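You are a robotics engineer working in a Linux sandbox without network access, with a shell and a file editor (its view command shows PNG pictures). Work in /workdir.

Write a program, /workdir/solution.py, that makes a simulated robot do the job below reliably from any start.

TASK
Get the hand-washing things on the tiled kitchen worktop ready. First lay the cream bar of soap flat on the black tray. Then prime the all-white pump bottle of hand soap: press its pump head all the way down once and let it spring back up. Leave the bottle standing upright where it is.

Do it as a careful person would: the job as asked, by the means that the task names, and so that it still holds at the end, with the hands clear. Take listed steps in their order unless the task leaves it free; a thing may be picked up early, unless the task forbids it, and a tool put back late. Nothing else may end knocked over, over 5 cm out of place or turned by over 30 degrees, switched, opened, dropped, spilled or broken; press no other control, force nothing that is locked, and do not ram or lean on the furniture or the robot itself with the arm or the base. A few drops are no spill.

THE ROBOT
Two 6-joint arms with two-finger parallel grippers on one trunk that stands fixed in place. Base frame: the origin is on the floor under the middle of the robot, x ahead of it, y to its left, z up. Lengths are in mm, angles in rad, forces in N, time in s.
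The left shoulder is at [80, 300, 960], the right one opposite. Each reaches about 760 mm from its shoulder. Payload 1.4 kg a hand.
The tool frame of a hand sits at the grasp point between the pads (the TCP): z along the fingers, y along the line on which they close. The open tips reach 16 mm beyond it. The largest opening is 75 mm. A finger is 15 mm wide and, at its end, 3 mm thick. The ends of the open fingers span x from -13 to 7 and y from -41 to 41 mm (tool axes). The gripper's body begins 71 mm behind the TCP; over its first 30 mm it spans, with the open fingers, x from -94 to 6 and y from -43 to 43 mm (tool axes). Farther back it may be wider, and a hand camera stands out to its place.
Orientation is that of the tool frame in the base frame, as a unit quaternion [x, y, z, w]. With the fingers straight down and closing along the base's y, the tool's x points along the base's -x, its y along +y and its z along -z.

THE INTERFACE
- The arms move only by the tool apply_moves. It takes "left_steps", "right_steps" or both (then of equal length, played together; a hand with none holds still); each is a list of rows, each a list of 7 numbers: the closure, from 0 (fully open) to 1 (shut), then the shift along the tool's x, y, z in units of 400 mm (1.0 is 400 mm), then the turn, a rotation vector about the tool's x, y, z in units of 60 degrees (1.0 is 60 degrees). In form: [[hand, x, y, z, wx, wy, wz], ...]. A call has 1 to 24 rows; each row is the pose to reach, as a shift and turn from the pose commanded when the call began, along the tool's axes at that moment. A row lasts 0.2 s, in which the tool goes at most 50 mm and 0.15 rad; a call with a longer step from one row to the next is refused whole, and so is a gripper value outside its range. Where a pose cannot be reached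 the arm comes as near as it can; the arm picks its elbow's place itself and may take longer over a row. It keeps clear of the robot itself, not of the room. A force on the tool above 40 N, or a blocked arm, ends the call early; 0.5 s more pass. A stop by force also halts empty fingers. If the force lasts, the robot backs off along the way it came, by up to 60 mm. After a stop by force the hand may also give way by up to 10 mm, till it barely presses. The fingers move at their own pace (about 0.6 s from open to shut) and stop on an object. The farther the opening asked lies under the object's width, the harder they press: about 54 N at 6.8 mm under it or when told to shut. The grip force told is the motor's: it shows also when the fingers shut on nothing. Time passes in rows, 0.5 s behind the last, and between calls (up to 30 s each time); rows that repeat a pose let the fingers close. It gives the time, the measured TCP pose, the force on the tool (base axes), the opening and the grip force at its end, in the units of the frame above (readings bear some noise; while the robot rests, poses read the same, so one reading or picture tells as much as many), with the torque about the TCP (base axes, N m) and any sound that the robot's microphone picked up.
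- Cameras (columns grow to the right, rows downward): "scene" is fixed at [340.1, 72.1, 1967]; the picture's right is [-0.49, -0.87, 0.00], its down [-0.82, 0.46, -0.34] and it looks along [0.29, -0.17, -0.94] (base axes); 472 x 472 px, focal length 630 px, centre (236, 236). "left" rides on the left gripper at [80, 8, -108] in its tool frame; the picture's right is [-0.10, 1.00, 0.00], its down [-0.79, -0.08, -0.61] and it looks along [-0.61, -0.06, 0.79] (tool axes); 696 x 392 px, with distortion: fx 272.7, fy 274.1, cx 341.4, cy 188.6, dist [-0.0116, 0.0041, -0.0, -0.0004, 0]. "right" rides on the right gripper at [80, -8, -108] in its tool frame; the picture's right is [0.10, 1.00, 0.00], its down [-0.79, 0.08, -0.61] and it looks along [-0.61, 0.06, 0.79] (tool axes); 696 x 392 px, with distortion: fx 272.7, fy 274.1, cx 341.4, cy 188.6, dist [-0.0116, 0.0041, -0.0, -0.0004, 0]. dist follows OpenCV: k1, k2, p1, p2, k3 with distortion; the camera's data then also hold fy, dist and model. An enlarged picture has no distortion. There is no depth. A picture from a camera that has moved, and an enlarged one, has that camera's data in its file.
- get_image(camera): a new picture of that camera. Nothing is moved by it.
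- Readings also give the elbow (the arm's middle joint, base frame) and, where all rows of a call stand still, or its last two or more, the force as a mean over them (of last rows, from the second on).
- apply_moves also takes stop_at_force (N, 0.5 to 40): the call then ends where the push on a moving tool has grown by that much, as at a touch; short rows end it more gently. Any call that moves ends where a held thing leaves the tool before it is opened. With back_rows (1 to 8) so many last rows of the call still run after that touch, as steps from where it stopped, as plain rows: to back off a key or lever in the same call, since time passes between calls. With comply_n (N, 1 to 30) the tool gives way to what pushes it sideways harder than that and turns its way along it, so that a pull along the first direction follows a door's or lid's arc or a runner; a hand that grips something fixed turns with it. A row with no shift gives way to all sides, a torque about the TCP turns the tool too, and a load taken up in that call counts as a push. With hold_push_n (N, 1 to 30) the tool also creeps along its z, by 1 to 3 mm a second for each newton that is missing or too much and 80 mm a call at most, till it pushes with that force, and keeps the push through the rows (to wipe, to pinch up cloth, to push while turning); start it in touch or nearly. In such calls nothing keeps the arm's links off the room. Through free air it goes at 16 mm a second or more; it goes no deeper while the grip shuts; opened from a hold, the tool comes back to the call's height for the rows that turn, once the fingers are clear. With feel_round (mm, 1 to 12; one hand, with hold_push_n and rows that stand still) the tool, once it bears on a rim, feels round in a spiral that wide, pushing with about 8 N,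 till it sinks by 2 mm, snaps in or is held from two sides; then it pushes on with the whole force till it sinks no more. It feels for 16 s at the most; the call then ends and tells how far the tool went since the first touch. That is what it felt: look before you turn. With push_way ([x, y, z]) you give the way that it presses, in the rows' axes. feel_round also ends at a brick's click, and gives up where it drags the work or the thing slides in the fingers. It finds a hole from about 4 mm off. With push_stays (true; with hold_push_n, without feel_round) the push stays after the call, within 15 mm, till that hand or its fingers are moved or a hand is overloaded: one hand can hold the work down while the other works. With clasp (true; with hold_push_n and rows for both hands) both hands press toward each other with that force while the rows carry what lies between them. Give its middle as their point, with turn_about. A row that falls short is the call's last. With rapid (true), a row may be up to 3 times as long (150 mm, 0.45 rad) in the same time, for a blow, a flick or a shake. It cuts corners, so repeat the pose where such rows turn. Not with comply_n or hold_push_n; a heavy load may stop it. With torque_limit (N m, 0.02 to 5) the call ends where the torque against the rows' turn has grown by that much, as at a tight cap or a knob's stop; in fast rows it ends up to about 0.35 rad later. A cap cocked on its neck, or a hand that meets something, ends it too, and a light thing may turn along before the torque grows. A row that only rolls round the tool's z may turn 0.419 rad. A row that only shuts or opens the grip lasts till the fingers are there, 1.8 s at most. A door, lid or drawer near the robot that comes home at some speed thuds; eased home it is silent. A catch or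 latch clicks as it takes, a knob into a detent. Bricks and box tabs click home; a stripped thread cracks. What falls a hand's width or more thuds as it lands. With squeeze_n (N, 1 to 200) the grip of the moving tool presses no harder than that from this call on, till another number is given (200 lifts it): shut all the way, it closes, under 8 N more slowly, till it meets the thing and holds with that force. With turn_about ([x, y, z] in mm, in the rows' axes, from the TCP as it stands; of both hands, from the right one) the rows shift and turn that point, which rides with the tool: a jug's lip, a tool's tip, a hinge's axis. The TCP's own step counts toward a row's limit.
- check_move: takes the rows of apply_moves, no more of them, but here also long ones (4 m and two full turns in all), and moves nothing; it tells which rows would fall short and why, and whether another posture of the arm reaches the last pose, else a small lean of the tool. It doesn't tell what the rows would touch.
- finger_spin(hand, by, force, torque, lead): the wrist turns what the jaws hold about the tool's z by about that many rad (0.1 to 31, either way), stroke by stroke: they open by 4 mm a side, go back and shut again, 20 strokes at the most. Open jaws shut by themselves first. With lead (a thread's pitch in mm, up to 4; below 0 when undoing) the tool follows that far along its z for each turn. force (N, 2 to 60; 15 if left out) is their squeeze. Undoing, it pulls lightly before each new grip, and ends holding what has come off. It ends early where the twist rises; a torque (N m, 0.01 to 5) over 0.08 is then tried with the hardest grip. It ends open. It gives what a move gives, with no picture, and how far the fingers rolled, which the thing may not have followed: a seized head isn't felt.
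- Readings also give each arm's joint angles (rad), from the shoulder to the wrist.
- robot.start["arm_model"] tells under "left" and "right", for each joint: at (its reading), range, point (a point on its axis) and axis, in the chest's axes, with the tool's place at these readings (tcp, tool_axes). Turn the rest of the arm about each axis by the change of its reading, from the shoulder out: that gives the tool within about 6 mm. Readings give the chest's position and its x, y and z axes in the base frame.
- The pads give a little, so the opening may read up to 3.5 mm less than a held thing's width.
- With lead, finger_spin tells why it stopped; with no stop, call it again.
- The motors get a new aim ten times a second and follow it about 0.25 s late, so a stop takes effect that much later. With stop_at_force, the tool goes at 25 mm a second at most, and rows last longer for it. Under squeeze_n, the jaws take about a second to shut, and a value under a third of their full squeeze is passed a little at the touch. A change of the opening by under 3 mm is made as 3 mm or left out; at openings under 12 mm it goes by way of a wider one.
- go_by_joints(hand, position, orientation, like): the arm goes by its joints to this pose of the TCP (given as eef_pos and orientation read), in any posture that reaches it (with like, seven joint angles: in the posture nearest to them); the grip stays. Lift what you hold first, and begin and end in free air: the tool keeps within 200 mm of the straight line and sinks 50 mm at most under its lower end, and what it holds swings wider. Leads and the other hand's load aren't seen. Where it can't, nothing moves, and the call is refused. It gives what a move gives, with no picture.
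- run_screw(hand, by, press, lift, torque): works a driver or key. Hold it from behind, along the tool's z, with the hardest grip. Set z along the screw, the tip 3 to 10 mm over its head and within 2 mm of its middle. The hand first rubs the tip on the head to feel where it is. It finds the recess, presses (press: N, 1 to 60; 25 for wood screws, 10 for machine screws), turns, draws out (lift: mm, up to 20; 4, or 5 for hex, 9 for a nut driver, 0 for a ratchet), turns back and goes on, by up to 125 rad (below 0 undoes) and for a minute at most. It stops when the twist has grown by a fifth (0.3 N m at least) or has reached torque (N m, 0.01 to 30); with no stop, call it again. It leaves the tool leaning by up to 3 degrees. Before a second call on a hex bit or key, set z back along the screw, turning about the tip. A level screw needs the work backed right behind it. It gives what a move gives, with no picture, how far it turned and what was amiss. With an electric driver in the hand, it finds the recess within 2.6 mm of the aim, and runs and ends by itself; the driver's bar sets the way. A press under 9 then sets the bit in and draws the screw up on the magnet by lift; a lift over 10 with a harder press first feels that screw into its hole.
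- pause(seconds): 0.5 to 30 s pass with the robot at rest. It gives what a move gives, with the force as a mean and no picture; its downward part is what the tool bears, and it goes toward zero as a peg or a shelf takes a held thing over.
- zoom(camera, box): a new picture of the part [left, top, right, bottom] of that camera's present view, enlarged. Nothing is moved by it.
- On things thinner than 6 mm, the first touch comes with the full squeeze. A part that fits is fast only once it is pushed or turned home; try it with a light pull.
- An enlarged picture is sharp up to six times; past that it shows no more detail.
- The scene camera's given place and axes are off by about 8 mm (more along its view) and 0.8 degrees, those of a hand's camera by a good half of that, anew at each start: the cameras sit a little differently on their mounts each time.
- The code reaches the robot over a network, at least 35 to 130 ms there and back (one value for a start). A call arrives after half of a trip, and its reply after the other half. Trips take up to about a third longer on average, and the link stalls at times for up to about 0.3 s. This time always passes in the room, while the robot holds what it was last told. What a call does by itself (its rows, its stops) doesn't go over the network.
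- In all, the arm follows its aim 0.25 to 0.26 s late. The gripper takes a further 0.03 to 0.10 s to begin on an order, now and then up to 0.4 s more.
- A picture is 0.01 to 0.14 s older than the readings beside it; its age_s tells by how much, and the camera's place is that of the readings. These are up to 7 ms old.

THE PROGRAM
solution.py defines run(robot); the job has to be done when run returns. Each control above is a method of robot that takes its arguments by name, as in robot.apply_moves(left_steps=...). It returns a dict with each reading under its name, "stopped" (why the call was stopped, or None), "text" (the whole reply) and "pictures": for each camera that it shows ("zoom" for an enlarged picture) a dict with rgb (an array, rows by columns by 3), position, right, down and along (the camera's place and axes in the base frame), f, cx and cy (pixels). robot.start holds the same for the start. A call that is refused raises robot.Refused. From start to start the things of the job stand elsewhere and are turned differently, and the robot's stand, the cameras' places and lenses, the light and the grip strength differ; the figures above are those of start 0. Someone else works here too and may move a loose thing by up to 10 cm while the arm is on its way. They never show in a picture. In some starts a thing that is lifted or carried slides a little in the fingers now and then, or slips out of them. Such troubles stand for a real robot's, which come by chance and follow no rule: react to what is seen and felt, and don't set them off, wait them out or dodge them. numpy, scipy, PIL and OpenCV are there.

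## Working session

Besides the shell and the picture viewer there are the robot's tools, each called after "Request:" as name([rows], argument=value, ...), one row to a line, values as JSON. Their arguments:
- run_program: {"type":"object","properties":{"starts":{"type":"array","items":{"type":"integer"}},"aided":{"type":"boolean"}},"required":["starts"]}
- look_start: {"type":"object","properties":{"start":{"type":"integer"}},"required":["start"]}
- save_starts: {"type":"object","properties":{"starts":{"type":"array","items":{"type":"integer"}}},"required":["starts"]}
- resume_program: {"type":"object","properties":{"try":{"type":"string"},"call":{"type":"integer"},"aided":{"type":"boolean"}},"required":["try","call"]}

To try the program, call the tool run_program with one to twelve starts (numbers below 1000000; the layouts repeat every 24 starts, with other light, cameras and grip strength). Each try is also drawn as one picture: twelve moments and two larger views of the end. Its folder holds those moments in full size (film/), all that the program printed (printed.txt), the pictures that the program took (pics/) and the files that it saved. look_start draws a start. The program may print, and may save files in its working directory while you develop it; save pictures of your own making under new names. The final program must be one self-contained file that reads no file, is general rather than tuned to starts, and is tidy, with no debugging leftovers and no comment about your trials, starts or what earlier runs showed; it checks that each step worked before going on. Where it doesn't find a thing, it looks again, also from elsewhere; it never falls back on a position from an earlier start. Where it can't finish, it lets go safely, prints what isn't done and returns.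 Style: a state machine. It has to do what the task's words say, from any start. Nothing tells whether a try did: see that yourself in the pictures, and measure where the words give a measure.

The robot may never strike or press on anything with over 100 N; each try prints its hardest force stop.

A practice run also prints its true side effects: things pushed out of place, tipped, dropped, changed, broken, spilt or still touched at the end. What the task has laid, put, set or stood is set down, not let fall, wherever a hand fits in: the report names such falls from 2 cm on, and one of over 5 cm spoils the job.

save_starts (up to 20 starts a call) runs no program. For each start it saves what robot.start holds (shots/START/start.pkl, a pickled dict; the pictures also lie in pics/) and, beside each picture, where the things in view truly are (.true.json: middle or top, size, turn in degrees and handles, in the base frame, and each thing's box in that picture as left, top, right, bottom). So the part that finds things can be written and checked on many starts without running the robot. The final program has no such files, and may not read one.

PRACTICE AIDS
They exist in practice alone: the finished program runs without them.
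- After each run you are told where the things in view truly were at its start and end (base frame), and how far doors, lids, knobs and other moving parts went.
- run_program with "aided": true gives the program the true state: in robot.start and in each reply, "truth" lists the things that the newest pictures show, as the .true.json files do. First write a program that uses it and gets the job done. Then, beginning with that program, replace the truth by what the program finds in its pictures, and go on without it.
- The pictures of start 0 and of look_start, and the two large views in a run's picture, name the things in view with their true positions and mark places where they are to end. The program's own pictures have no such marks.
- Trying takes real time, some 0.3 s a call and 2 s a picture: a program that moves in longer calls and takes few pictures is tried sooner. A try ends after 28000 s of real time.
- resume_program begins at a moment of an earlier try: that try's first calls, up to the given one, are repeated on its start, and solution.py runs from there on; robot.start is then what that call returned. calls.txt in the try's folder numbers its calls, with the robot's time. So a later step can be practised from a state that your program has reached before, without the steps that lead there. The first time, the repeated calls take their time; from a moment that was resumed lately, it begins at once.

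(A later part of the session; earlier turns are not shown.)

```bash
cd /workdir && md5sum solution.py solution_v2.py && wc solution.py && ls parts tools && cat build.sh && cat final.py
```

```text
7c22c6066818f6d8aa8a8798de2fadb5  solution.py
7c22c6066818f6d8aa8a8798de2fadb5  solution_v2.py
 1852 10672 87931 solution.py
parts:
p1_base.py
p2_vision.py
p3_tiles.py
p4_arm.py
p5_plan.py
p6_job.py

tools:
a_.py
after.py
blk.py
blk2.py
blk3.py
blk4.py
bnew.py
bshape.py
bshow.py
bstat.py
btest.py
btruth.pkl
cal.py
d1.py
d10.py
d11.py
d12.py
d13.py
d2.py
d3.py
d4.py
d5.py
d6.py
d7.py
d8.py
d9.py
data.py
dragtest.py
drip.py
e1.py
e_.py
ed.py
edge.py
exp_press.py
far9.py
ffit.py
fitjoint.py
fric.py
ftest.py
glare.py
held_fit.py
held_fit2.py
held_set.py
job.pkl
jobs
lag.npy
lag2.py
lagfit.py
lay.py
layouts.pkl
lg.py
margins.py
mc.py
mont.py
moved.py
need.py
off.py
ov.py
path.py
plantest.py
presstest.py
puddle.py
puddle2.py
puddles.pkl
pumpset.pkl
pumpset.py
pumptest.py
pumpview.py
pushfit.py
pushset.pkl
pushtest.py
puttest.py
pv.py
reach.py
regtest.py
replay.py
rp.py
sag.py
sat.py
sat2.py
shots.py
sides.py
slide.py
soap.npy
soapcand.py
soapfit.pkl
soapfit.py
soapneg.py
soapset.pkl
soapset.py
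soaptest.py
sol_dev.py
sp.py
strokes.pkl
summ.py
t1.py
t2441.py
t5.py
trayset.pkl
trayset.py
traytest.npy
traytest.py
traytest2.py
views.pkl
vtest.py
wtest.pkl
wtest.py
z2.py
zshow.py
ztest.py
cd /workdir && cat parts/p*.py > main.py
"""main.py without the development notes -> solution.py"""
import re,ast
s=open('/workdir/main.py').read()
s=s.replace("def note(*a):\n    pass\n\n\n","")
s=re.sub(r'(?m)^ +note\(.*\n','',s)
assert not re.search(r'(?<![.\w])note\((?!self)',s)
tree=ast.parse(s)
names={n.id for n in ast.walk(tree) if isinstance(n,ast.Name) and isinstance(n.ctx,ast.Load)}|{n.attr for n in ast.walk(tree) if isinstance(n,ast.Attribute)}
for n in ast.walk(tree):
    if isinstance(n,(ast.FunctionDef,ast.ClassDef)) and n.name not in names and not n.name.startswith('__'): print('unused',n.name)
    if isinstance(n,ast.FunctionDef):
        load={m.id for m in ast.walk(n) if isinstance(m,ast.Name) and isinstance(m.ctx,ast.Load)}
        for m in ast.walk(n):
            if isinstance(m,ast.Name) and isinstance(m.ctx,ast.Store) and m.id not in load and m.id!='_': print('unused local',n.name,m.id)
for n in tree.body:
    if isinstance(n,ast.Assign) and isinstance(n.targets[0],ast.Name) and n.targets[0].id not in names: print('unused',n.targets[0].id)
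print('long lines',[i+1 for i,l in enumerate(s.split('\n')) if len(l)>120],'total',s.count('\n'))
open('/workdir/solution.py','w').write(s)
```

```bash
cd /workdir && sed -n 1,420p solution.py
```

```text
"""Lay the bar of soap flat on the tray, then prime the pump bottle with one full stroke.

Places are kept in the frame of the overhead camera. Each arm is tied to that frame by
finding the worktop's tile pattern in its own camera. Lengths are in mm, angles in rad.
"""
import copy
import itertools
from dataclasses import dataclass, replace

import cv2
import numpy as np
from scipy.optimize import least_squares, minimize
from scipy.spatial.transform import Rotation

DEG = np.pi / 180
UP = np.array([0.0, 0.0, 1.0])

# The worktop and the things on it.
TOP = 880.0
FRONT = 520.0
BACK = 1000.0
SOAP_HALF = np.array([37.5, 24.0])
SOAP_HEIGHT = 24.0
SOAP_CORNER = 10.0
SOAP_WEIGHT = 0.8
TRAY_HALF = np.array([150.0, 100.0])
TRAY_CORNER = 18.0
TRAY_FLOOR = TOP + 5
TRAY_RIM = TOP + 18
TRAY_WALL = 6.0
BOTTLE_HALF = np.array([25.0, 25.0])
BOTTLE_HEIGHT = 120.0
PUMP_HEIGHT = 172.0
PUMP_RADIUS = 11.5
SPOUT = 45.0
PUMP_STROKE = 13.0
HEAD = TRAY_FLOOR + PUMP_HEIGHT
MOVED = 10.0  # a thing seen farther than this from its place has been moved
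SLID = 5.0  # soap seen to hang lower than its hold by more than this has slid in the fingers
TOUCH_FORCE = 2.5
PRESS_FORCE = 25.0
PRESS_OPENING = 8.0

# The arm: links from the shoulder to the wrist, and places in the tool frame.
LINKS = np.array([[0.0, 0.0, 264.0], [-60.0, 0.0, 245.0], [0.0, 0.0, 74.0]])
SHOULDER = np.array([20.0, 0.0, 0.0])
WRIST_TO_TCP = np.array([44.0, 0.0, 166.0])
STIFFNESS = np.array([80e3, 80e3, 80e3, 10e3, 10e3, 10e3])  # N mm / rad
PLAY = np.radians([0.22, 0.87, 0.5, 0.37, 0.2, 0.22])  # how far friction keeps a joint behind its aim
LEAST_BEND = 0.34  # a straighter arm truly reaches no farther, and strays from its readings
SAG = 0.1  # the empty hand hangs as if it bore so many newtons
TIP = np.array([3.0, 0.0, 16.0])
UNDERSIDE = 7.0  # the x of the fingers' flat side
TAPER = 0.17  # the slope of a finger's outer side near its tip
OPENING = 75.0


class Trouble(Exception):
    """A step did not work out."""


class NotInSight(Trouble):
    """A thing was not found."""


class OutOfReach(Trouble):
    """No arm can get at a thing."""


# ---------------------------------------------------------------- geometry

def turn(axis, angle):
    """Rotation matrices about the x (0), y (1) or z (2) axis."""
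    angle = np.asarray(angle, float)
    i, j = (axis + 1) % 3, (axis + 2) % 3
    R = np.zeros(angle.shape + (3, 3))
    R[..., axis, axis] = 1
    R[..., i, i] = R[..., j, j] = np.cos(angle)
    R[..., j, i] = np.sin(angle)
    R[..., i, j] = -np.sin(angle)
    return R


def apply(R, v):
    return np.einsum('...ij,...j->...i', R, v)


def transposed(R):
    return np.swapaxes(R, -1, -2)


def matrix(rotvec):
    rotvec = np.asarray(rotvec, float)
    return Rotation.from_rotvec(rotvec.reshape(-1, 3)).as_matrix().reshape(rotvec.shape + (3,))


def rotvec(R):
    return Rotation.from_matrix(R.reshape(-1, 3, 3)).as_rotvec().reshape(R.shape[:-1])


def attitude(heading, tilt, roll=0.0):
    """Tool axes for fingers that lean by tilt from straight down toward heading."""
    return turn(2, heading) @ turn(1, np.pi - np.asarray(tilt)) @ turn(2, roll)


def level(heading):
    """The level unit vector with this heading."""
    heading = np.asarray(heading, float)
    return np.stack([np.cos(heading), np.sin(heading), 0 * heading], -1)


def half_turns(angle):
    """The angle less whole half turns, between -90 and 90 degrees."""
    return (angle + np.pi / 2) % np.pi - np.pi / 2


def combinations(*values):
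    """All combinations of the values, as one flat array for each."""
    return [a.ravel() for a in np.meshgrid(*values, indexing='ij')]


def local(place, points):
    """Level coordinates of points along and across a thing at place = (x, y, yaw)."""
    place = np.asarray(place, float)
    d = points[..., :2] - place[..., :2]
    c, s = np.cos(place[..., 2]), np.sin(place[..., 2])
    return np.stack([c * d[..., 0] + s * d[..., 1], c * d[..., 1] - s * d[..., 0]], -1)


def placed(place, points):
    """Points given relative to a thing at place = (x, y, yaw), in the base frame."""
    place = np.asarray(place, float)
    return apply(turn(2, place[..., 2]), points) + place * [1, 1, 0]


def outside(uv, half, corner):
    """Signed distance from a rectangle with rounded corners."""
    d = np.abs(uv) - half + corner
    return np.linalg.norm(np.maximum(d, 0), axis=-1) + np.minimum(d.max(-1), 0) - corner


def outline(half, corner, z=0.0, steps=4):
    """Corner points of a level rectangle with rounded corners."""
    arcs = []
    for k, sign in enumerate(([1, 1], [-1, 1], [-1, -1], [1, -1])):
        arc = corner * level((k + np.linspace(0, 1, steps)) * np.pi / 2)
        arcs.append(arc + np.r_[(half - corner) * sign, z])
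    return np.concatenate(arcs)


class Kinematics:
    """Closed-form model of one arm; all joint angles are zero when it points straight up."""
    JOINTS = [0, 1, 3, 4, 5, 6]
    ZERO = np.array([0, 0, 0, 0, np.pi / 2, 0])
    STRAIGHT = np.arctan2(-LINKS[1, 0], LINKS[1, 2])

    def __init__(self, start, hand):
        model = start['arm_model'][hand]
        mirror = np.sign(model['axis'][0][2])
        self.sign = np.array([mirror, 1, 1, 1, mirror, mirror])
        self.base = np.r_[model['point'][0][:2], model['point'][1][2]] + start['chest position']
        ends = [self.angles(end) for end in np.transpose(model['range'])]
        self.low, self.high = np.min(ends, 0), np.max(ends, 0)
        self.low[2] = self.STRAIGHT + LEAST_BEND

    def angles(self, readings):
        return (np.asarray(readings)[self.JOINTS] - self.ZERO) * self.sign

    def chain(self, q):
        """Tool place and axes, and a point on each joint's axis with its direction."""
        yaw = turn(2, q[..., 0])
        points = [np.broadcast_to(self.base, q.shape[:-1] + (3,)), self.base + yaw @ SHOULDER]
        for link, pitch in zip(LINKS, np.moveaxis(np.cumsum(q[..., 1:4], -1), -1, 0)):
            frame = yaw @ turn(1, pitch)
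            points.append(points[-1] + frame @ link)
        R = frame @ turn(0, q[..., 4]) @ turn(2, q[..., 5])
        axes = [yaw[..., 2]] + 3 * [yaw[..., 1]] + [frame[..., 0], R[..., 2]]
        return points[-1] + R @ WRIST_TO_TCP, R, np.stack(points + points[-1:], -2), np.stack(axes, -2)

    def forward(self, q):
        return self.chain(q)[:2]

    def jacobian(self, q, point=np.zeros(3)):
        p, R, points, axes = self.chain(q)
        lever = (p + apply(R, point))[..., None, :] - points
        return transposed(np.concatenate([np.cross(axes, lever), axes], -1))

    def inverse(self, p, R):
        """Joint angles for a tool pose, with the elbow up; straight where it is too far."""
        wrist = p - R @ WRIST_TO_TCP - self.base
        yaw = np.arctan2(wrist[..., 1], wrist[..., 0])
        M = turn(2, -yaw) @ R
        pitch = np.arctan2(M[..., 0, 2], M[..., 2, 2]) % (2 * np.pi)
        swing = -np.arcsin(np.clip(M[..., 1, 2], -1, 1))
        roll = np.arctan2(M[..., 1, 0], M[..., 1, 1])
        out = np.hypot(wrist[..., 0], wrist[..., 1]) - SHOULDER[0] - LINKS[2, 2] * np.sin(pitch)
        rise = wrist[..., 2] - LINKS[2, 2] * np.cos(pitch)
        upper, fore = np.linalg.norm(LINKS[:2], axis=1)
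        bend = np.arccos(np.clip((out ** 2 + rise ** 2 - upper ** 2 - fore ** 2) / (2 * upper * fore), -1, 1))
        shoulder = np.arctan2(out, rise) - np.arctan2(fore * np.sin(bend), upper + fore * np.cos(bend))
        elbow = bend + self.STRAIGHT
        return np.stack([yaw, shoulder, elbow, pitch - shoulder - elbow, swing, roll], -1)

    def bent(self, q):
        """The posture with the elbow kept from straight and the hand's height and attitude as they are."""
        return q + np.multiply.outer(np.maximum(self.low[2] - q[..., 2], 0), [0, -0.49, 1, -0.51, 0, 0])

    def give(self, q, force, point=TIP):
        """How far the soft joints' aims have to lead for this point of the hand to push upward with this force."""
        return self.jacobian(q, point)[..., 2, :] * np.asarray(force)[..., None] / STIFFNESS

    def slack(self, q):
        """How far the joints are from their limits."""
        return np.minimum(q - self.low, self.high - q).min(-1)

    def bearing(self, p):
        return np.arctan2(p[..., 1] - self.base[1], p[..., 0] - self.base[0])

    def distance(self, p):
        return np.linalg.norm(p[..., :2] - self.base[:2], axis=-1)


# ---------------------------------------------------------------- pictures

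NO_BALLS = np.zeros((0, 4))


def blur(image, sigma):
    return cv2.GaussianBlur(image, (0, 0), sigma)


def detail(image, seen, fine, coarse):
    """What a plan shows between two sizes of grain, where it is seen."""
    weight = seen.astype(np.float32)
    a, b = (blur(image * weight, size) / np.maximum(blur(weight, size), 1e-3) for size in (fine, coarse))
    return (a - b) * weight


def sample(image, uv):
    """The image's values at these pixel places."""
    flat = np.reshape(uv, (-1, 2)).astype(np.float32)
    maps = np.resize(flat, (-(-len(flat) // 256), 256, 2))
    values = cv2.remap(image, maps, None, cv2.INTER_LINEAR, borderMode=cv2.BORDER_REPLICATE)
    return values.reshape((-1,) + image.shape[2:])[:len(flat)].reshape(uv.shape[:-1] + image.shape[2:])


class View:
    """A picture with its camera. Its tones are brightness, blueness and redness, as logarithms."""

    def __init__(self, picture):
        r, g, b = np.moveaxis(np.log(picture['rgb'].astype(np.float32) + 12), -1, 0)
        self.tones = np.dstack([(r + g) / 2, b - (r + g) / 2, r - g])
        self.size = np.array(r.shape[::-1])
        self.p = np.array(picture['position'], float)
        self.R = Rotation.from_matrix(np.c_[picture['right'], picture['down'], picture['along']]).as_matrix()
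        self.focal = np.array([picture['f'], picture.get('fy', picture['f'])])
        self.centre = np.array([picture['cx'], picture['cy']]) - 0.5
        self.k1, self.k2 = picture.get('dist', (0, 0))[:2]
        self.hidden = None

    def moved(self, p, R):
        view = copy.copy(self)
        view.p, view.R = p, R
        return view

    def behind(self, balls):
        """The view without what these balls (x, y, z, radius) hide."""
        view = copy.copy(self)
        view.hidden = np.zeros(self.tones.shape[:2], np.float32)
        depths = (balls[:, :3] - self.p) @ self.R[:, 2]
        for (u, v), radius, depth in zip(self.project(balls[:, :3]), balls[:, 3], depths):
            if depth > radius:
                cv2.circle(view.hidden, (round(u), round(v)), round(self.focal[0] * radius / depth), 1, -1)
        return view

    def without_glints(self, width):
        """The view without bright lines that are narrower than so many pixels."""
        view = copy.copy(self)
        disc = cv2.getStructuringElement(cv2.MORPH_ELLIPSE, 2 * (int(width) | 1,))
        view.tones = cv2.morphologyEx(self.tones, cv2.MORPH_OPEN, disc)
        return view

    def stretch(self, xy):
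        r2 = np.minimum((xy ** 2).sum(-1, keepdims=True), 4)
        return 1 + self.k1 * r2 + self.k2 * r2 ** 2

    def project(self, points):
        d = (points - self.p) @ self.R
        xy = d[..., :2] / np.maximum(d[..., 2:], 1)
        return xy * self.stretch(xy) * self.focal + self.centre

    def ray(self, uv):
        xy = (uv - self.centre) / self.focal
        xy = xy / self.stretch(xy)
        return np.concatenate([xy, np.ones_like(xy[..., :1])], -1) @ self.R.T

    def shows(self, uv):
        inside = ((uv > 1) & (uv < self.size - 2)).all(-1)
        return inside if self.hidden is None else inside & (sample(self.hidden, uv) == 0)

    def scale(self, point):
        """Pixels to a millimetre at this point."""
        return self.focal[0] / np.linalg.norm(point - self.p)

    def plan(self, points):
        """The tones at these points, and which of them are in view."""
        uv = self.project(points)
        return sample(self.tones, uv), self.shows(uv)


def ground(step, z):
    """A grid over the part of the worktop that matters."""
    x, y = np.meshgrid(np.arange(420, 1080, step), np.arange(-560, 440, step), indexing='ij')
    return np.dstack([x, y, np.full(x.shape, z)])


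def stencil(half, corner, yaw, step, grow=0.0):
    """The cells of a plan that a rounded rectangle covers, grown by some millimetres."""
    n = int((np.hypot(*half) + 30) / step)
    cells = np.dstack(np.meshgrid(*2 * [np.arange(-n, n + 1) * step], indexing='ij'))
    return (outside(local([0, 0, yaw], cells), half, corner) < grow).astype(np.float32)


def mean_under(image, mask):
    return cv2.filter2D(image, -1, mask / mask.sum(), borderType=cv2.BORDER_REPLICATE)


def peaks(scores, points, yaws, count, apart):
    """The best (score, place) pairs in plans of scores, one plan for each yaw."""
    best, which = np.max(scores, 0), np.argmax(scores, 0)
    best[(points[..., 0] < FRONT) | (points[..., 0] > BACK)] = -np.inf
    places = []
    for _ in range(count):
        cell = np.unravel_index(best.argmax(), best.shape)
        places.append((best[cell], np.r_[points[cell][:2], yaws[which[cell]]]))
        best[np.linalg.norm(points - points[cell], axis=-1) < apart] = -np.inf
    return places


# ---------------------------------------------------------------- finding things

def block(half, corner, low, high, bevel):
    """The corner points of an upright block with rounded edges."""
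    rings = []
    for angle in np.radians([0, 45, 90]):
        inset, rise = bevel * (1 - np.cos(angle)), bevel * (1 - np.sin(angle))
        rings += [outline(half - inset, max(corner - inset, 0), z) for z in (low + rise, high - rise)]
    return np.concatenate(rings)


def drum(radius, low, high):
    return np.concatenate([outline(np.full(2, radius), radius, z, steps=6) for z in (low, high)])


SOAP_SHAPE = [block(SOAP_HALF, SOAP_CORNER, 0, SOAP_HEIGHT, 9)]
TRAY_SHAPE = [outline(TRAY_HALF - 0.8, TRAY_CORNER, TRAY_RIM - TOP - 2)]
BOTTLE_SHAPE = [block(BOTTLE_HALF, 10, 0, BOTTLE_HEIGHT, 4.4), drum(PUMP_RADIUS, PUMP_HEIGHT - 11, PUMP_HEIGHT),
                drum(13.5, BOTTLE_HEIGHT + 10, BOTTLE_HEIGHT + 24)]
NEAR_BOTTLE_SHAPE = [block(BOTTLE_HALF, 7, BOTTLE_HEIGHT - 45, BOTTLE_HEIGHT + 3, 7), *BOTTLE_SHAPE[1:],
                     drum(4, BOTTLE_HEIGHT, PUMP_HEIGHT - 5), drum(4, 0, SPOUT - 7)[:, ::-1] + (PUMP_HEIGHT - 5) * UP]


def shares(shape):
    """How many points stand for the outline of each part: more for the larger ones."""
    sizes = np.array([np.linalg.norm(np.ptp(part, axis=0)) for part in shape])
    return np.round((64 + 32 * len(shape)) * sizes / sizes.sum()).astype(int)


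def silhouette(view, shape, place, base):
    """Pixels along the outline of a thing made of convex parts, and their outward normals."""
    hulls = []
    for part in shape:
        corners = view.project(placed(place, part) + base * UP).astype(np.float32)
        corners = cv2.convexHull(corners, clockwise=False)[:, 0]
        sides = np.roll(corners, -1, 0) - corners
        lengths = np.linalg.norm(sides, axis=1) + 1e-6
        hulls.append((corners, sides, lengths, sides[:, ::-1] * [1, -1] / lengths[:, None]))
    points, normals = [], []
    for hull, count in zip(hulls, shares(shape)):
        corners, sides, lengths, outward = hull
        ends = np.cumsum(lengths)
        along = (np.arange(count) + 0.5) / count * ends[-1]
        k = np.searchsorted(ends, along)
        uv = corners[k] + sides[k] * (1 - (ends[k] - along) / lengths[k])[:, None]
        seen = view.shows(uv)
        for other in hulls:
            if other is not hull:
                seen &= ((uv[:, None] - other[0]) * other[3]).sum(-1).max(1) > 0
        points.append(uv[seen])
        normals.append(outward[k][seen])
    return np.concatenate(points), np.concatenate(normals)


def share_in_sight(view, shape, place, base):
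    """How much of a thing's outline the view would show."""
    return len(silhouette(view, shape, place, base)[0]) / shares(shape).sum()


def fit_outline(view, shape, guess, merit, spread, offsets=([0], [0], [0], [0]), gaps=(3.5, 1.2)):
    """The place and base height at which the outline has most merit, and that merit.

    The search begins at the guess (x, y, yaw, base height) with all combinations of the offsets.
    merit(deep, inner, outer) judges the tones across the outline, at a coarse and then at a fine gap.
    """
    spread = np.array(spread, float)
    free = np.flatnonzero(spread)
    scale = view.scale(guess[[0, 1, 3]])
    states = list(guess + np.transpose(combinations(*offsets)))
    for gap, keep, share in zip(gaps, (3, 1), (1.0, 0.3)):
        gap = max(gap * scale, 1.3)
        tones = blur(view.tones, gap / 1.5)

        def loss(step, start):
            state = start.copy()
            state[free] += step * spread[free] * share
            uv, normals = silhouette(view, shape, state[:3], state[3])
            if len(uv) < 20:
                return 0.0
            return -np.mean(merit(*sample(tones, uv + np.multiply.outer([-gap - 3.5 * scale, -gap, gap], normals))))
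```

```bash
cd /workdir && cat parts/p5_plan.py
```

```text
# ---------------------------------------------------------------- keeping clear

def both(a, b):
    """Signed distance from a solid bounded by two distances that stand square to each other."""
    return np.hypot(np.maximum(a, 0), np.maximum(b, 0)) + np.minimum(np.maximum(a, b), 0)


@dataclass
class Layout:
    """Where the things are, each as (x, y, yaw), and the height of what the soap lies on."""
    tray: np.ndarray
    bottle: np.ndarray
    soap: np.ndarray = None
    soap_base: float = TOP

    def off_tray(self, points):
        return outside(local(self.tray, points), TRAY_HALF, TRAY_CORNER)

    def off_bottle(self, points):
        return outside(local(self.bottle, points), BOTTLE_HALF, 7)

    def gap(self, points, touching=()):
        """How far these points are from all things but those named, less a margin for each."""
        z = points[..., 2]
        tray, axis = self.off_tray(points), np.linalg.norm(points[..., :2] - self.bottle[:2], axis=-1)
        gaps = {'top': both(FRONT - 20 - points[..., 0], z - TOP) - 1,
                'floor': both(tray, z - TRAY_FLOOR) - 1,
                'rim': both(np.abs(tray + 3) - 3, z - TRAY_RIM) - 2,
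                'bottle': both(self.off_bottle(points), z - TRAY_FLOOR - BOTTLE_HEIGHT - 10) - 10,
                'pump': both(axis - SPOUT - 4, np.abs(z - HEAD + 15) - 15) - 8}
        if self.soap is not None:
            gaps['soap'] = both(outside(local(self.soap, points), SOAP_HALF - 9, 1),
                                np.abs(z - self.soap_base - SOAP_HEIGHT / 2) - 3) - 9 - 4
        return np.min([gap for name, gap in gaps.items() if name not in touching], 0)

    def clearance(self, arm, poses, balls, touching=()):
        """The least gap of the hand and the forearm in each of these poses."""
        p, R, joints, _ = arm.kinematics.chain(arm.joints(poses))
        shares = np.linspace(0.4, 1, 4)[:, None]
        forearm = joints[..., 2:3, :] * (1 - shares) + joints[..., 3:4, :] * shares
        centres = np.concatenate([p[..., None, :] + balls[:, :3] @ transposed(R), forearm], -2) + arm.base_offset()
        return (self.gap(centres, touching) - np.r_[balls[:, 3], np.full(4, FOREARM_RADIUS)]).min(-1)


def soap_outline(places):
    corners = outline(SOAP_HALF, SOAP_CORNER, steps=3)
    return placed(np.asarray(places)[..., None, :], np.r_[corners, (corners[2::3] + np.roll(corners[::3], -1, 0)) / 2])


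def strain(arm, poses):
    """A cost for poses near the end of the arm's reach; infinite beyond it."""
    slack = arm.kinematics.slack(arm.joints(poses))
    return np.where(slack > 0.04, 14 * np.maximum(0.24 - slack, 0), np.inf)


def cheapest(costs, further, batch=100):
    """The index and total of the least cost, with further(indices) added to it; or (None, inf)."""
    order = np.argsort(costs)[:np.isfinite(costs).sum()]
    best, least = None, np.inf
    for first in range(0, len(order), batch):
        indices = order[first:first + batch]
        if costs[indices[0]] >= least:
            break
        totals = costs[indices] + further(indices)
        if totals.min() < least:
            best, least = indices[totals.argmin()], totals.min()
    return best, least


def crowding(clearance, wanted):
    return np.where(clearance >= 0, 3 * np.maximum(1 - clearance / wanted, 0), np.inf)


LOW_THINGS = ['top', 'floor', 'rim', 'soap']
SWINGS = np.radians([0, -4, 4])
DISTANCES = np.arange(780, 399, -20)
CARRY_DISTANCES = np.r_[780:560:-20, 560:399:-10]
SAFE_FRONT = FRONT + 30  # soap that slips from the fingers behind this line stays on the worktop
PASSING = 100.0  # how far before the bottle's axis the fingers carry the soap past it


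def brink(x):
    """A cost for carrying the soap this near the worktop's front edge."""
    return np.clip(SAFE_FRONT - x, 0, 60) ** 2 / 45


def withdrawn(arm, poses, distance, swing=0.0):
    """The poses drawn in toward the shoulder to at most this distance, and swung round it."""
    bearing = arm.kinematics.bearing(poses) + swing
    points = np.minimum(arm.kinematics.distance(poses), distance)[..., None] * level(bearing)
    return poses_at(points + arm.kinematics.base * [1, 1, 0] + poses[..., :3] * UP,
                    poses[..., 3] + swing, poses[..., 4], poses[..., 5])


def way_out(arm, layout, poses, balls):
    """The gap to the bottle in the best lane by which the hand can be drawn in from each of these poses."""
    lanes = withdrawn(arm, poses[:, None, None], DISTANCES, SWINGS[:, None])
    return layout.clearance(arm, lanes, balls, LOW_THINGS).min(-1).max(-1)


def find_route(arm, layout, goal, hold=None):
    """Poses that lead the hand to the goal round the bottle; with the soap, low and over the worktop."""
    start, balls = arm.pose(), hand_balls(arm.opening) if hold is None else hold.balls(arm.opening)
    distance, rise, along_edge, first, last = combinations(
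        *((CARRY_DISTANCES, [0], [0, 1]) if hold else (DISTANCES, [0, 25, 60, 120], [0])), SWINGS, SWINGS)

    def lane(end, swing):
        limit = distance / np.where(along_edge, np.cos(arm.kinematics.bearing(end) + swing), 1)
        return [withdrawn(arm, raised(end, rise), reach, swing) for reach in (np.inf, limit)]

    routes = np.stack(np.broadcast_arrays(start, *lane(start, first), *lane(goal, last)[::-1], goal), 1)
    least_gap = min(layout.clearance(arm, np.array([start, goal]), balls, LOW_THINGS).min(), 0) - 1

    def further(k):
        poses = np.array([line(route, 14) for route in routes[k]])
        apart = np.min([np.linalg.norm(poses[..., :3] - end[:3], axis=-1) for end in (start, goal)], 0)
        beside = layout.clearance(arm, poses, balls, LOW_THINGS)
        gaps = beside if hold else layout.clearance(arm, poses, balls)
        costs = np.maximum(np.minimum(0.5 * apart, 15 if hold else 30) - gaps, 0).max(1)
        if hold:
            over_tray = np.clip(-layout.off_tray(poses) / 20, 0, 1)
            costs += (brink(poses[..., 0]) * (1 - over_tray)).max(1)
        stretched = (arm.kinematics.slack(arm.joints(poses)) < 0) & (apart > 20)
        return np.where((beside < least_gap).any(1), np.inf, costs + 30 * stretched.any(1))

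    best, _ = cheapest(np.linalg.norm(np.diff(routes[..., :3], axis=1), axis=-1).sum(1) / 100, further, 40)
    if best is None:
        raise Trouble(f'there is no way for the {arm.hand} arm')
    return routes[best, 1:]


# ---------------------------------------------------------------- planning the moves

LOOKOUT_BOXES = [[left, 0, left + 300, 170] for left in (60, 198, 336)]


def plan_lookouts(arm):
    """Poses before the worktop's edge from which the hand's camera looks over it, under the fingers."""
    tips = [[FRONT - 50, y * np.sign(arm.kinematics.base[1]), TOP + 190] for y in (220, 80)]
    return poses_at(np.array(tips), arm.kinematics.bearing(np.array(tips)), 32 * DEG)


def plan_survey(arm, layout, tiles):
    """Poses well clear of everything from which the hand's camera sees many tiles, the best first."""
    bearing, distance, tilt = combinations(np.arange(-45, 46, 5) * DEG, np.arange(500, 621, 20), np.radians([25, 35]))
    tips = arm.kinematics.base * [1, 1, 0] + distance[:, None] * level(bearing) + (TOP + 75) * UP
    poses = poses_at(tips, bearing, tilt)
    poses = poses[(strain(arm, poses) == 0) & (layout.clearance(arm, poses, hand_balls(OPENING)) > 45)]
    points = tiles.points[::12, ::12].reshape(-1, 3)
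    points = points[tiles.room(points) > 15]
    counts = []
    for p, R in zip(*tool_frame(poses)):
        view = arm.first_view.moved(p + R @ arm.camera_place, R @ arm.first_view.R)
        counts.append(tiles.in_sight(view, points).sum())
    return poses[np.argsort(counts)[::-1]]


@dataclass
class Hold:
    """How the soap is held: the fingers' tilt, and their tips' place along it and above its underside."""
    tilt: float
    along: float
    cost: float
    height: float = 5.0

    def poses(self, places, base, skew=0.0, lean=0.0):
        """The poses that hold the soap at these places; their yaw points away from the arm."""
        tips = placed(places, np.array([self.along, 0, self.height])) + np.multiply.outer(base, UP)
        return poses_at(tips, places[..., 2] + skew, self.tilt + lean)

    def balls(self, opening):
        """The hand with the soap in it."""
        soap = np.transpose(combinations([-25, 0, 25], [-12, 12], [12])) - [self.along, 0, self.height]
        return np.r_[hand_balls(opening), np.c_[soap @ attitude(0, self.tilt) + TIP, np.full(6, 13)]]


HOLDS = [Hold(36 * DEG, -3, 0), Hold(28 * DEG, -3, 0), Hold(42 * DEG, -4, 0.5), Hold(20 * DEG, -2, 1),
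         Hold(46 * DEG, -8, 2), Hold(48 * DEG, -14, 4), Hold(49 * DEG, -19, 7)]


def drawn_back(poses, distance):
    """The poses drawn back along the fingers."""
    back = -distance * tool_frame(poses)[1][..., 2]
    return poses + np.concatenate([back, 0 * back], -1)


def plan_grasp(arm, layout, hold):
    """The pose in which this arm takes the soap with this hold, and its cost."""
    bearing = arm.kinematics.bearing(layout.soap)
    skew, rise = combinations(np.radians([0, -6, 6, -12, 12]), [0, 3, 6, 10, 14])
    place = np.r_[layout.soap[:2], bearing + half_turns(layout.soap[2] - bearing)]
    poses = hold.poses(np.tile(place, (len(skew), 1)), layout.soap_base + rise, skew)
    balls = hand_balls(OPENING)

    def further(k):
        gaps = [layout.clearance(arm, drawn_back(poses[k], back), balls, ['soap']) for back in (0, 20, 50)]
        lane = way_out(arm, layout, raised(poses[k], 30), hold.balls(OPENING))
        return crowding(np.min(gaps, 0), 1) + crowding(lane, 8)

    costs = hold.cost + (skew / (7 * DEG)) ** 2 + rise + strain(arm, poses)
    on_rim = np.ptp(np.sign(layout.off_tray(soap_outline(place)) + 3)) > 0
    best, cost = cheapest(np.where(on_rim | (rise <= 3), costs, np.inf), further)
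    return (None if best is None else poses[best]), cost


def plan_put(arm, layout, hold, places, base, costs):
    """The best of these places to lay the held soap down at: the pose, the place and the cost."""
    options = [(0, 0), (0, 3), (4, 0), (4, 4), (7, 5), (9, 9)]
    lean, rise = np.repeat(options, len(places), 0).T
    places, costs = np.tile(places, (len(options), 1)), np.tile(costs, len(options))
    poses = hold.poses(places, base + rise, lean=lean * DEG)
    opening = 2 * SOAP_HALF[1] + LEEWAY - 1

    def further(k):
        gaps = [layout.clearance(arm, moved, hand_balls(opening), ['soap', 'floor'])
                for moved in (poses[k], raised(poses[k], 30), drawn_back(poses[k], 50))]
        costs = crowding(np.min(gaps, 0), 3)
        free = np.isfinite(costs)
        costs[free] += crowding(way_out(arm, layout, raised(poses[k][free], 30), hold.balls(opening)), 8)
        return costs

    best, cost = cheapest(costs + 0.7 * lean + 0.5 * rise + strain(arm, raised(poses, 10)), further)
    return (None, None, cost) if best is None else (poses[best], places[best], cost)


def places_before(arm, points, turns):
    """Soap places at these points, turned by each of these angles from the arm's bearing."""
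    yaws = arm.kinematics.bearing(points)[:, None] + turns
    return np.c_[np.repeat(points[:, :2], len(turns), 0), yaws.ravel()]


def plan_put_on_tray(arm, layout, hold):
    """A place clear of the rim and the bottle, to which the soap need not be carried along the worktop's edge."""
    points = placed(layout.tray, np.transpose(combinations(np.arange(-117, 118, 6), np.arange(-66, 67, 4), [0])))
    places = places_before(arm, points[arm.kinematics.distance(points) < 750], np.arange(-40, 41, 10) * DEG)
    edges = soap_outline(places)
    inside = -layout.off_tray(edges).max(-1, initial=-np.inf) - TRAY_WALL
    apart = layout.off_bottle(edges).min(-1, initial=np.inf)
    costs = np.maximum(20 - inside, 0) ** 2 / 25 + np.maximum(40 - apart, 0) ** 2 / 130
    costs += np.linalg.norm(places[:, :2] - layout.soap[:2], axis=1) / 200
    bearing = arm.kinematics.bearing
    past_bottle = (bearing(places) > bearing(layout.bottle)) != (bearing(layout.soap) > bearing(layout.bottle))
    costs += past_bottle * brink(layout.bottle[0] - PASSING)
    usable = (inside > 2) & (apart > 6)
    return plan_put(arm, layout, hold, places[usable], TRAY_FLOOR, costs[usable])


class Handiness:
    """Judges how well the soap lies for being taken: in mm beyond an easy reach, so less is better."""
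    TURNS = np.arange(0, 91, 5) * DEG

    def __init__(self, arms, layout, tiles):
        self.arms, self.layout, self.tiles = arms, layout, tiles
        tray_costs = [min(hold.cost + plan_put_on_tray(arm, layout, hold)[2] for hold in HOLDS[2::2]) for arm in arms]
        if not np.isfinite(min(tray_costs)):
            raise OutOfReach('no place on the tray is within reach')
        self.placers = [arm for arm, cost in zip(arms, tray_costs) if cost <= min(tray_costs) + 6]
        kinematics, distances = arms[0].kinematics, np.arange(350, 760, 2.0)
        turns, distance = np.meshgrid(self.TURNS, distances, indexing='ij')
        places = np.dstack([kinematics.base[0] + distance, kinematics.base[1] + 0 * distance, turns])
        slack = kinematics.slack(kinematics.inverse(*tool_frame(HOLDS[4].poses(places, TOP))))
        self.reach = np.where(slack > 0.1, distance, distances[0]).max(1)

    def overreach(self, arm, places):
        """How far the soap lies beyond where this arm takes it easily, turned as it is."""
        turned = np.abs(half_turns(places[..., 2] - arm.kinematics.bearing(places)))
        return arm.kinematics.distance(places) - np.interp(turned, self.TURNS, self.reach)

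    def hindrance(self, arm, places):
        """How much the tray is in the way of the hand, which lies low on the arm's side of the soap."""
        hand = places - 110 * level(arm.kinematics.bearing(places))
        return np.clip(70 - self.layout.off_tray(hand), 0, 60) * np.clip(self.overreach(arm, places) / 80, 0.2, 1)

    def room(self, places):
        """How far the soap lies from the tray and from the ends of the tiles."""
        edges = soap_outline(places)
        return np.minimum(self.tiles.room(edges), self.layout.off_tray(edges)).min(-1)

    def __call__(self, places, arms):
        costs = [np.maximum(self.overreach(arm, places), -35) + self.hindrance(arm, places)
                 + 12 * (arm not in self.placers) for arm in arms]
        beside_tray = self.layout.off_tray(soap_outline(places)).min(-1)
        return np.min(costs, 0) + np.maximum(25 - beside_tray, 0)


def plan_put_on_tiles(arm, layout, hold, handiness):
    """A place on the tiles from which an arm that reaches the tray can take the soap."""
    points = np.transpose(combinations(np.arange(FRONT + 30, 700, 10), np.arange(-330, 330, 10), [0]))
    places = places_before(arm, points, np.arange(-60, 61, 10) * DEG)
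    room = handiness.room(places)
    places, room = places[room > 8], room[room > 8]
    costs = (handiness(places, handiness.placers) + 35) / 5 + np.maximum(25 - room, 0) / 5
    costs += np.linalg.norm(places[:, :2] - layout.soap[:2], axis=1) / 200
    return plan_put(arm, layout, hold, places, TOP, costs)


DRAG_FORCE = 4.5
DRAG_FRICTION = 1.3
DRAG_LENGTHS = np.arange(20, 161, 10.0)


def top_edges(soap):
    """Points along the four rounded edges of the soap's top, the headings they face, and their way to a corner."""
    half = SOAP_HALF - 7.5
    sides = [(k * np.pi / 2, half[k % 2], along, half[1 - k % 2] - abs(along)) for k in range(4)
             for along in np.linspace(-1, 1, 17 if k % 2 else 7) * (half[1 - k % 2] - 4)]
    facing, out, along, to_corner = np.transpose(sides)
    points = apply(turn(2, facing), np.c_[out, along, np.full(len(out), TOP + SOAP_HEIGHT)])
    return placed(soap, points), facing + soap[2], to_corner


def hooks(arm, layout):
    """Poses with the lower of the shut fingers sloping down over a far edge of the soap.

    Gives the poses, the points of the edge, the headings in which those face, and costs.
    """
    points, facings, to_corner = top_edges(layout.soap)
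    edge, swing, tilt, roll, beyond = combinations(range(len(points)), np.arange(-35, 36, 5) * DEG,
                                                   np.arange(54, 77, 2) * DEG, np.radians([-84, 84]), [16, 11, 7, 4])
    heading = arm.kinematics.bearing(layout.soap) + swing
    contact = np.c_[np.full(len(edge), UNDERSIDE), -np.sign(roll) * (1.4 + TAPER * beyond), TIP[2] - beyond]
    poses = poses_at(points[edge] + apply(attitude(heading, tilt, roll), TIP - contact), heading, tilt, roll)
    across = np.cos(facings[edge] - heading)
    slope = (np.pi / 2 - tilt - TAPER) / np.maximum(across, 0.3)
    costs = (np.maximum(0.33 - slope, 0) / 0.06) ** 2 + ((16 - beyond) / 3) ** 2 + 6 * (1 - across) + strain(arm, poses)
    costs += np.maximum(7 - to_corner[edge], 0) ** 2
    usable = (across > 0.35) & np.isfinite(costs)
    return poses[usable], points[edge][usable], facings[edge][usable], costs[usable]


def plan_drag(arm, layout, handiness):
    """The drag that leaves the soap handiest: first pose, last pose and cost."""
    soap, balls = layout.soap, hand_balls(0)
    poses, points, facings, costs = hooks(arm, layout)
    usable = layout.clearance(arm, raised(poses, -3), balls, ['soap']) >= 0
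    poses, points, facings, costs = poses[usable], points[usable], facings[usable], costs[usable]
    headings = np.arange(0, 360, 10) * DEG
    shifts = DRAG_LENGTHS[:, None] * level(headings)[:, None]
    cramped = np.maximum.accumulate(np.maximum(min(handiness.room(soap) - 1, 10) - handiness.room(soap + shifts), 0), 1)
    outcomes = handiness(soap + shifts, handiness.arms) + 10 * cramped + 0.06 * DRAG_LENGTHS
    outcomes[outcomes > max(handiness(soap, handiness.arms) - 5, 30)] = np.inf
    slant = np.abs((headings - facings[:, None]) % (2 * np.pi) - np.pi)
    aside = local(np.c_[np.tile(soap[:2], (len(headings), 1)), headings], points[:, None])[..., 1]
    costs = np.where(slant < 36 * DEG, costs[:, None] + (slant / (12 * DEG)) ** 2 + (aside / 8) ** 2, np.inf)
    costs = 2 * costs[..., None] + outcomes

    def ends(k):
        hook, heading, length = np.unravel_index(k, costs.shape)
        return poses[hook], poses[hook] + np.pad(shifts[heading, length], [(0, 0)] * np.ndim(k) + [(0, 3)])

    def further(k):
        first, last = ends(k)
        way = first + np.multiply.outer(np.linspace(0, 1, 7), last - first)
        costs = 2 * crowding(layout.clearance(arm, raised(way, -3), balls, ['soap']).min(0), 6)
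        costs += np.where(np.isfinite(strain(arm, way)).all(0), 0, np.inf)
        free = np.isfinite(costs)
        for end in first[free], last[free]:
            costs[free] += crowding(way_out(arm, layout, raised(end, 20), balls), 8)
        return costs

    best, cost = cheapest(costs.ravel(), further, 300)
    return (None, None, cost) if best is None else (*ends(best), cost)


def steady_force(arm, q, contact):
    """The force that the soft wrist can keep up on the pump; one that stays farther from its aim counts as blocked."""
    per_newton = np.abs(arm.kinematics.give(q, 1.0, contact)[..., 3])
    return np.minimum(PRESS_FORCE, np.interp(per_newton, [0.016, 0.025], [0.38, 0.42]) / per_newton)


def plan_press(arm, layout, head):
    """The pose with the fingers lying flat across the pump head, and its cost.

    The nearer the wrist is to the pump, the harder the hand can press; so the fingers reach
    well past the head, and come from the side if the arm is long enough for that.
    """
    swing, tilt, beyond = combinations(np.arange(-55, 56, 5), np.arange(88, 97, 2), np.arange(0, 39, 2))
    contact = np.c_[np.full(len(tilt), UNDERSIDE), 0 * tilt, TIP[2] - beyond]
    heading = arm.kinematics.bearing(head) + swing * DEG
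    poses = poses_at(head + apply(attitude(heading, tilt * DEG), TIP - contact), heading, tilt * DEG)
    poses = raised(poses, PUMP_RADIUS * np.abs(tilt - 90) * DEG)
    weak = (PRESS_FORCE - steady_force(arm, arm.joints(poses), contact)) ** 2 / 7
    costs = weak + (swing / 50) ** 2 + ((tilt - 88) / 6) ** 2 + ((beyond - 30) / 16) ** 2
    costs += strain(arm, raised(poses, 8))
    balls = hand_balls(PRESS_OPENING)

    def further(k):
        stops = raised(poses[k], -PUMP_STROKE), raised(drawn_back(poses[k], 110), 15)
        gaps = [layout.clearance(arm, stop, balls, ['pump']) for stop in stops]
        return crowding(np.min(gaps, 0), 15) + strain(arm, stops[1])

    best, cost = cheapest(costs, further)
    return (None if best is None else poses[best]), cost
```

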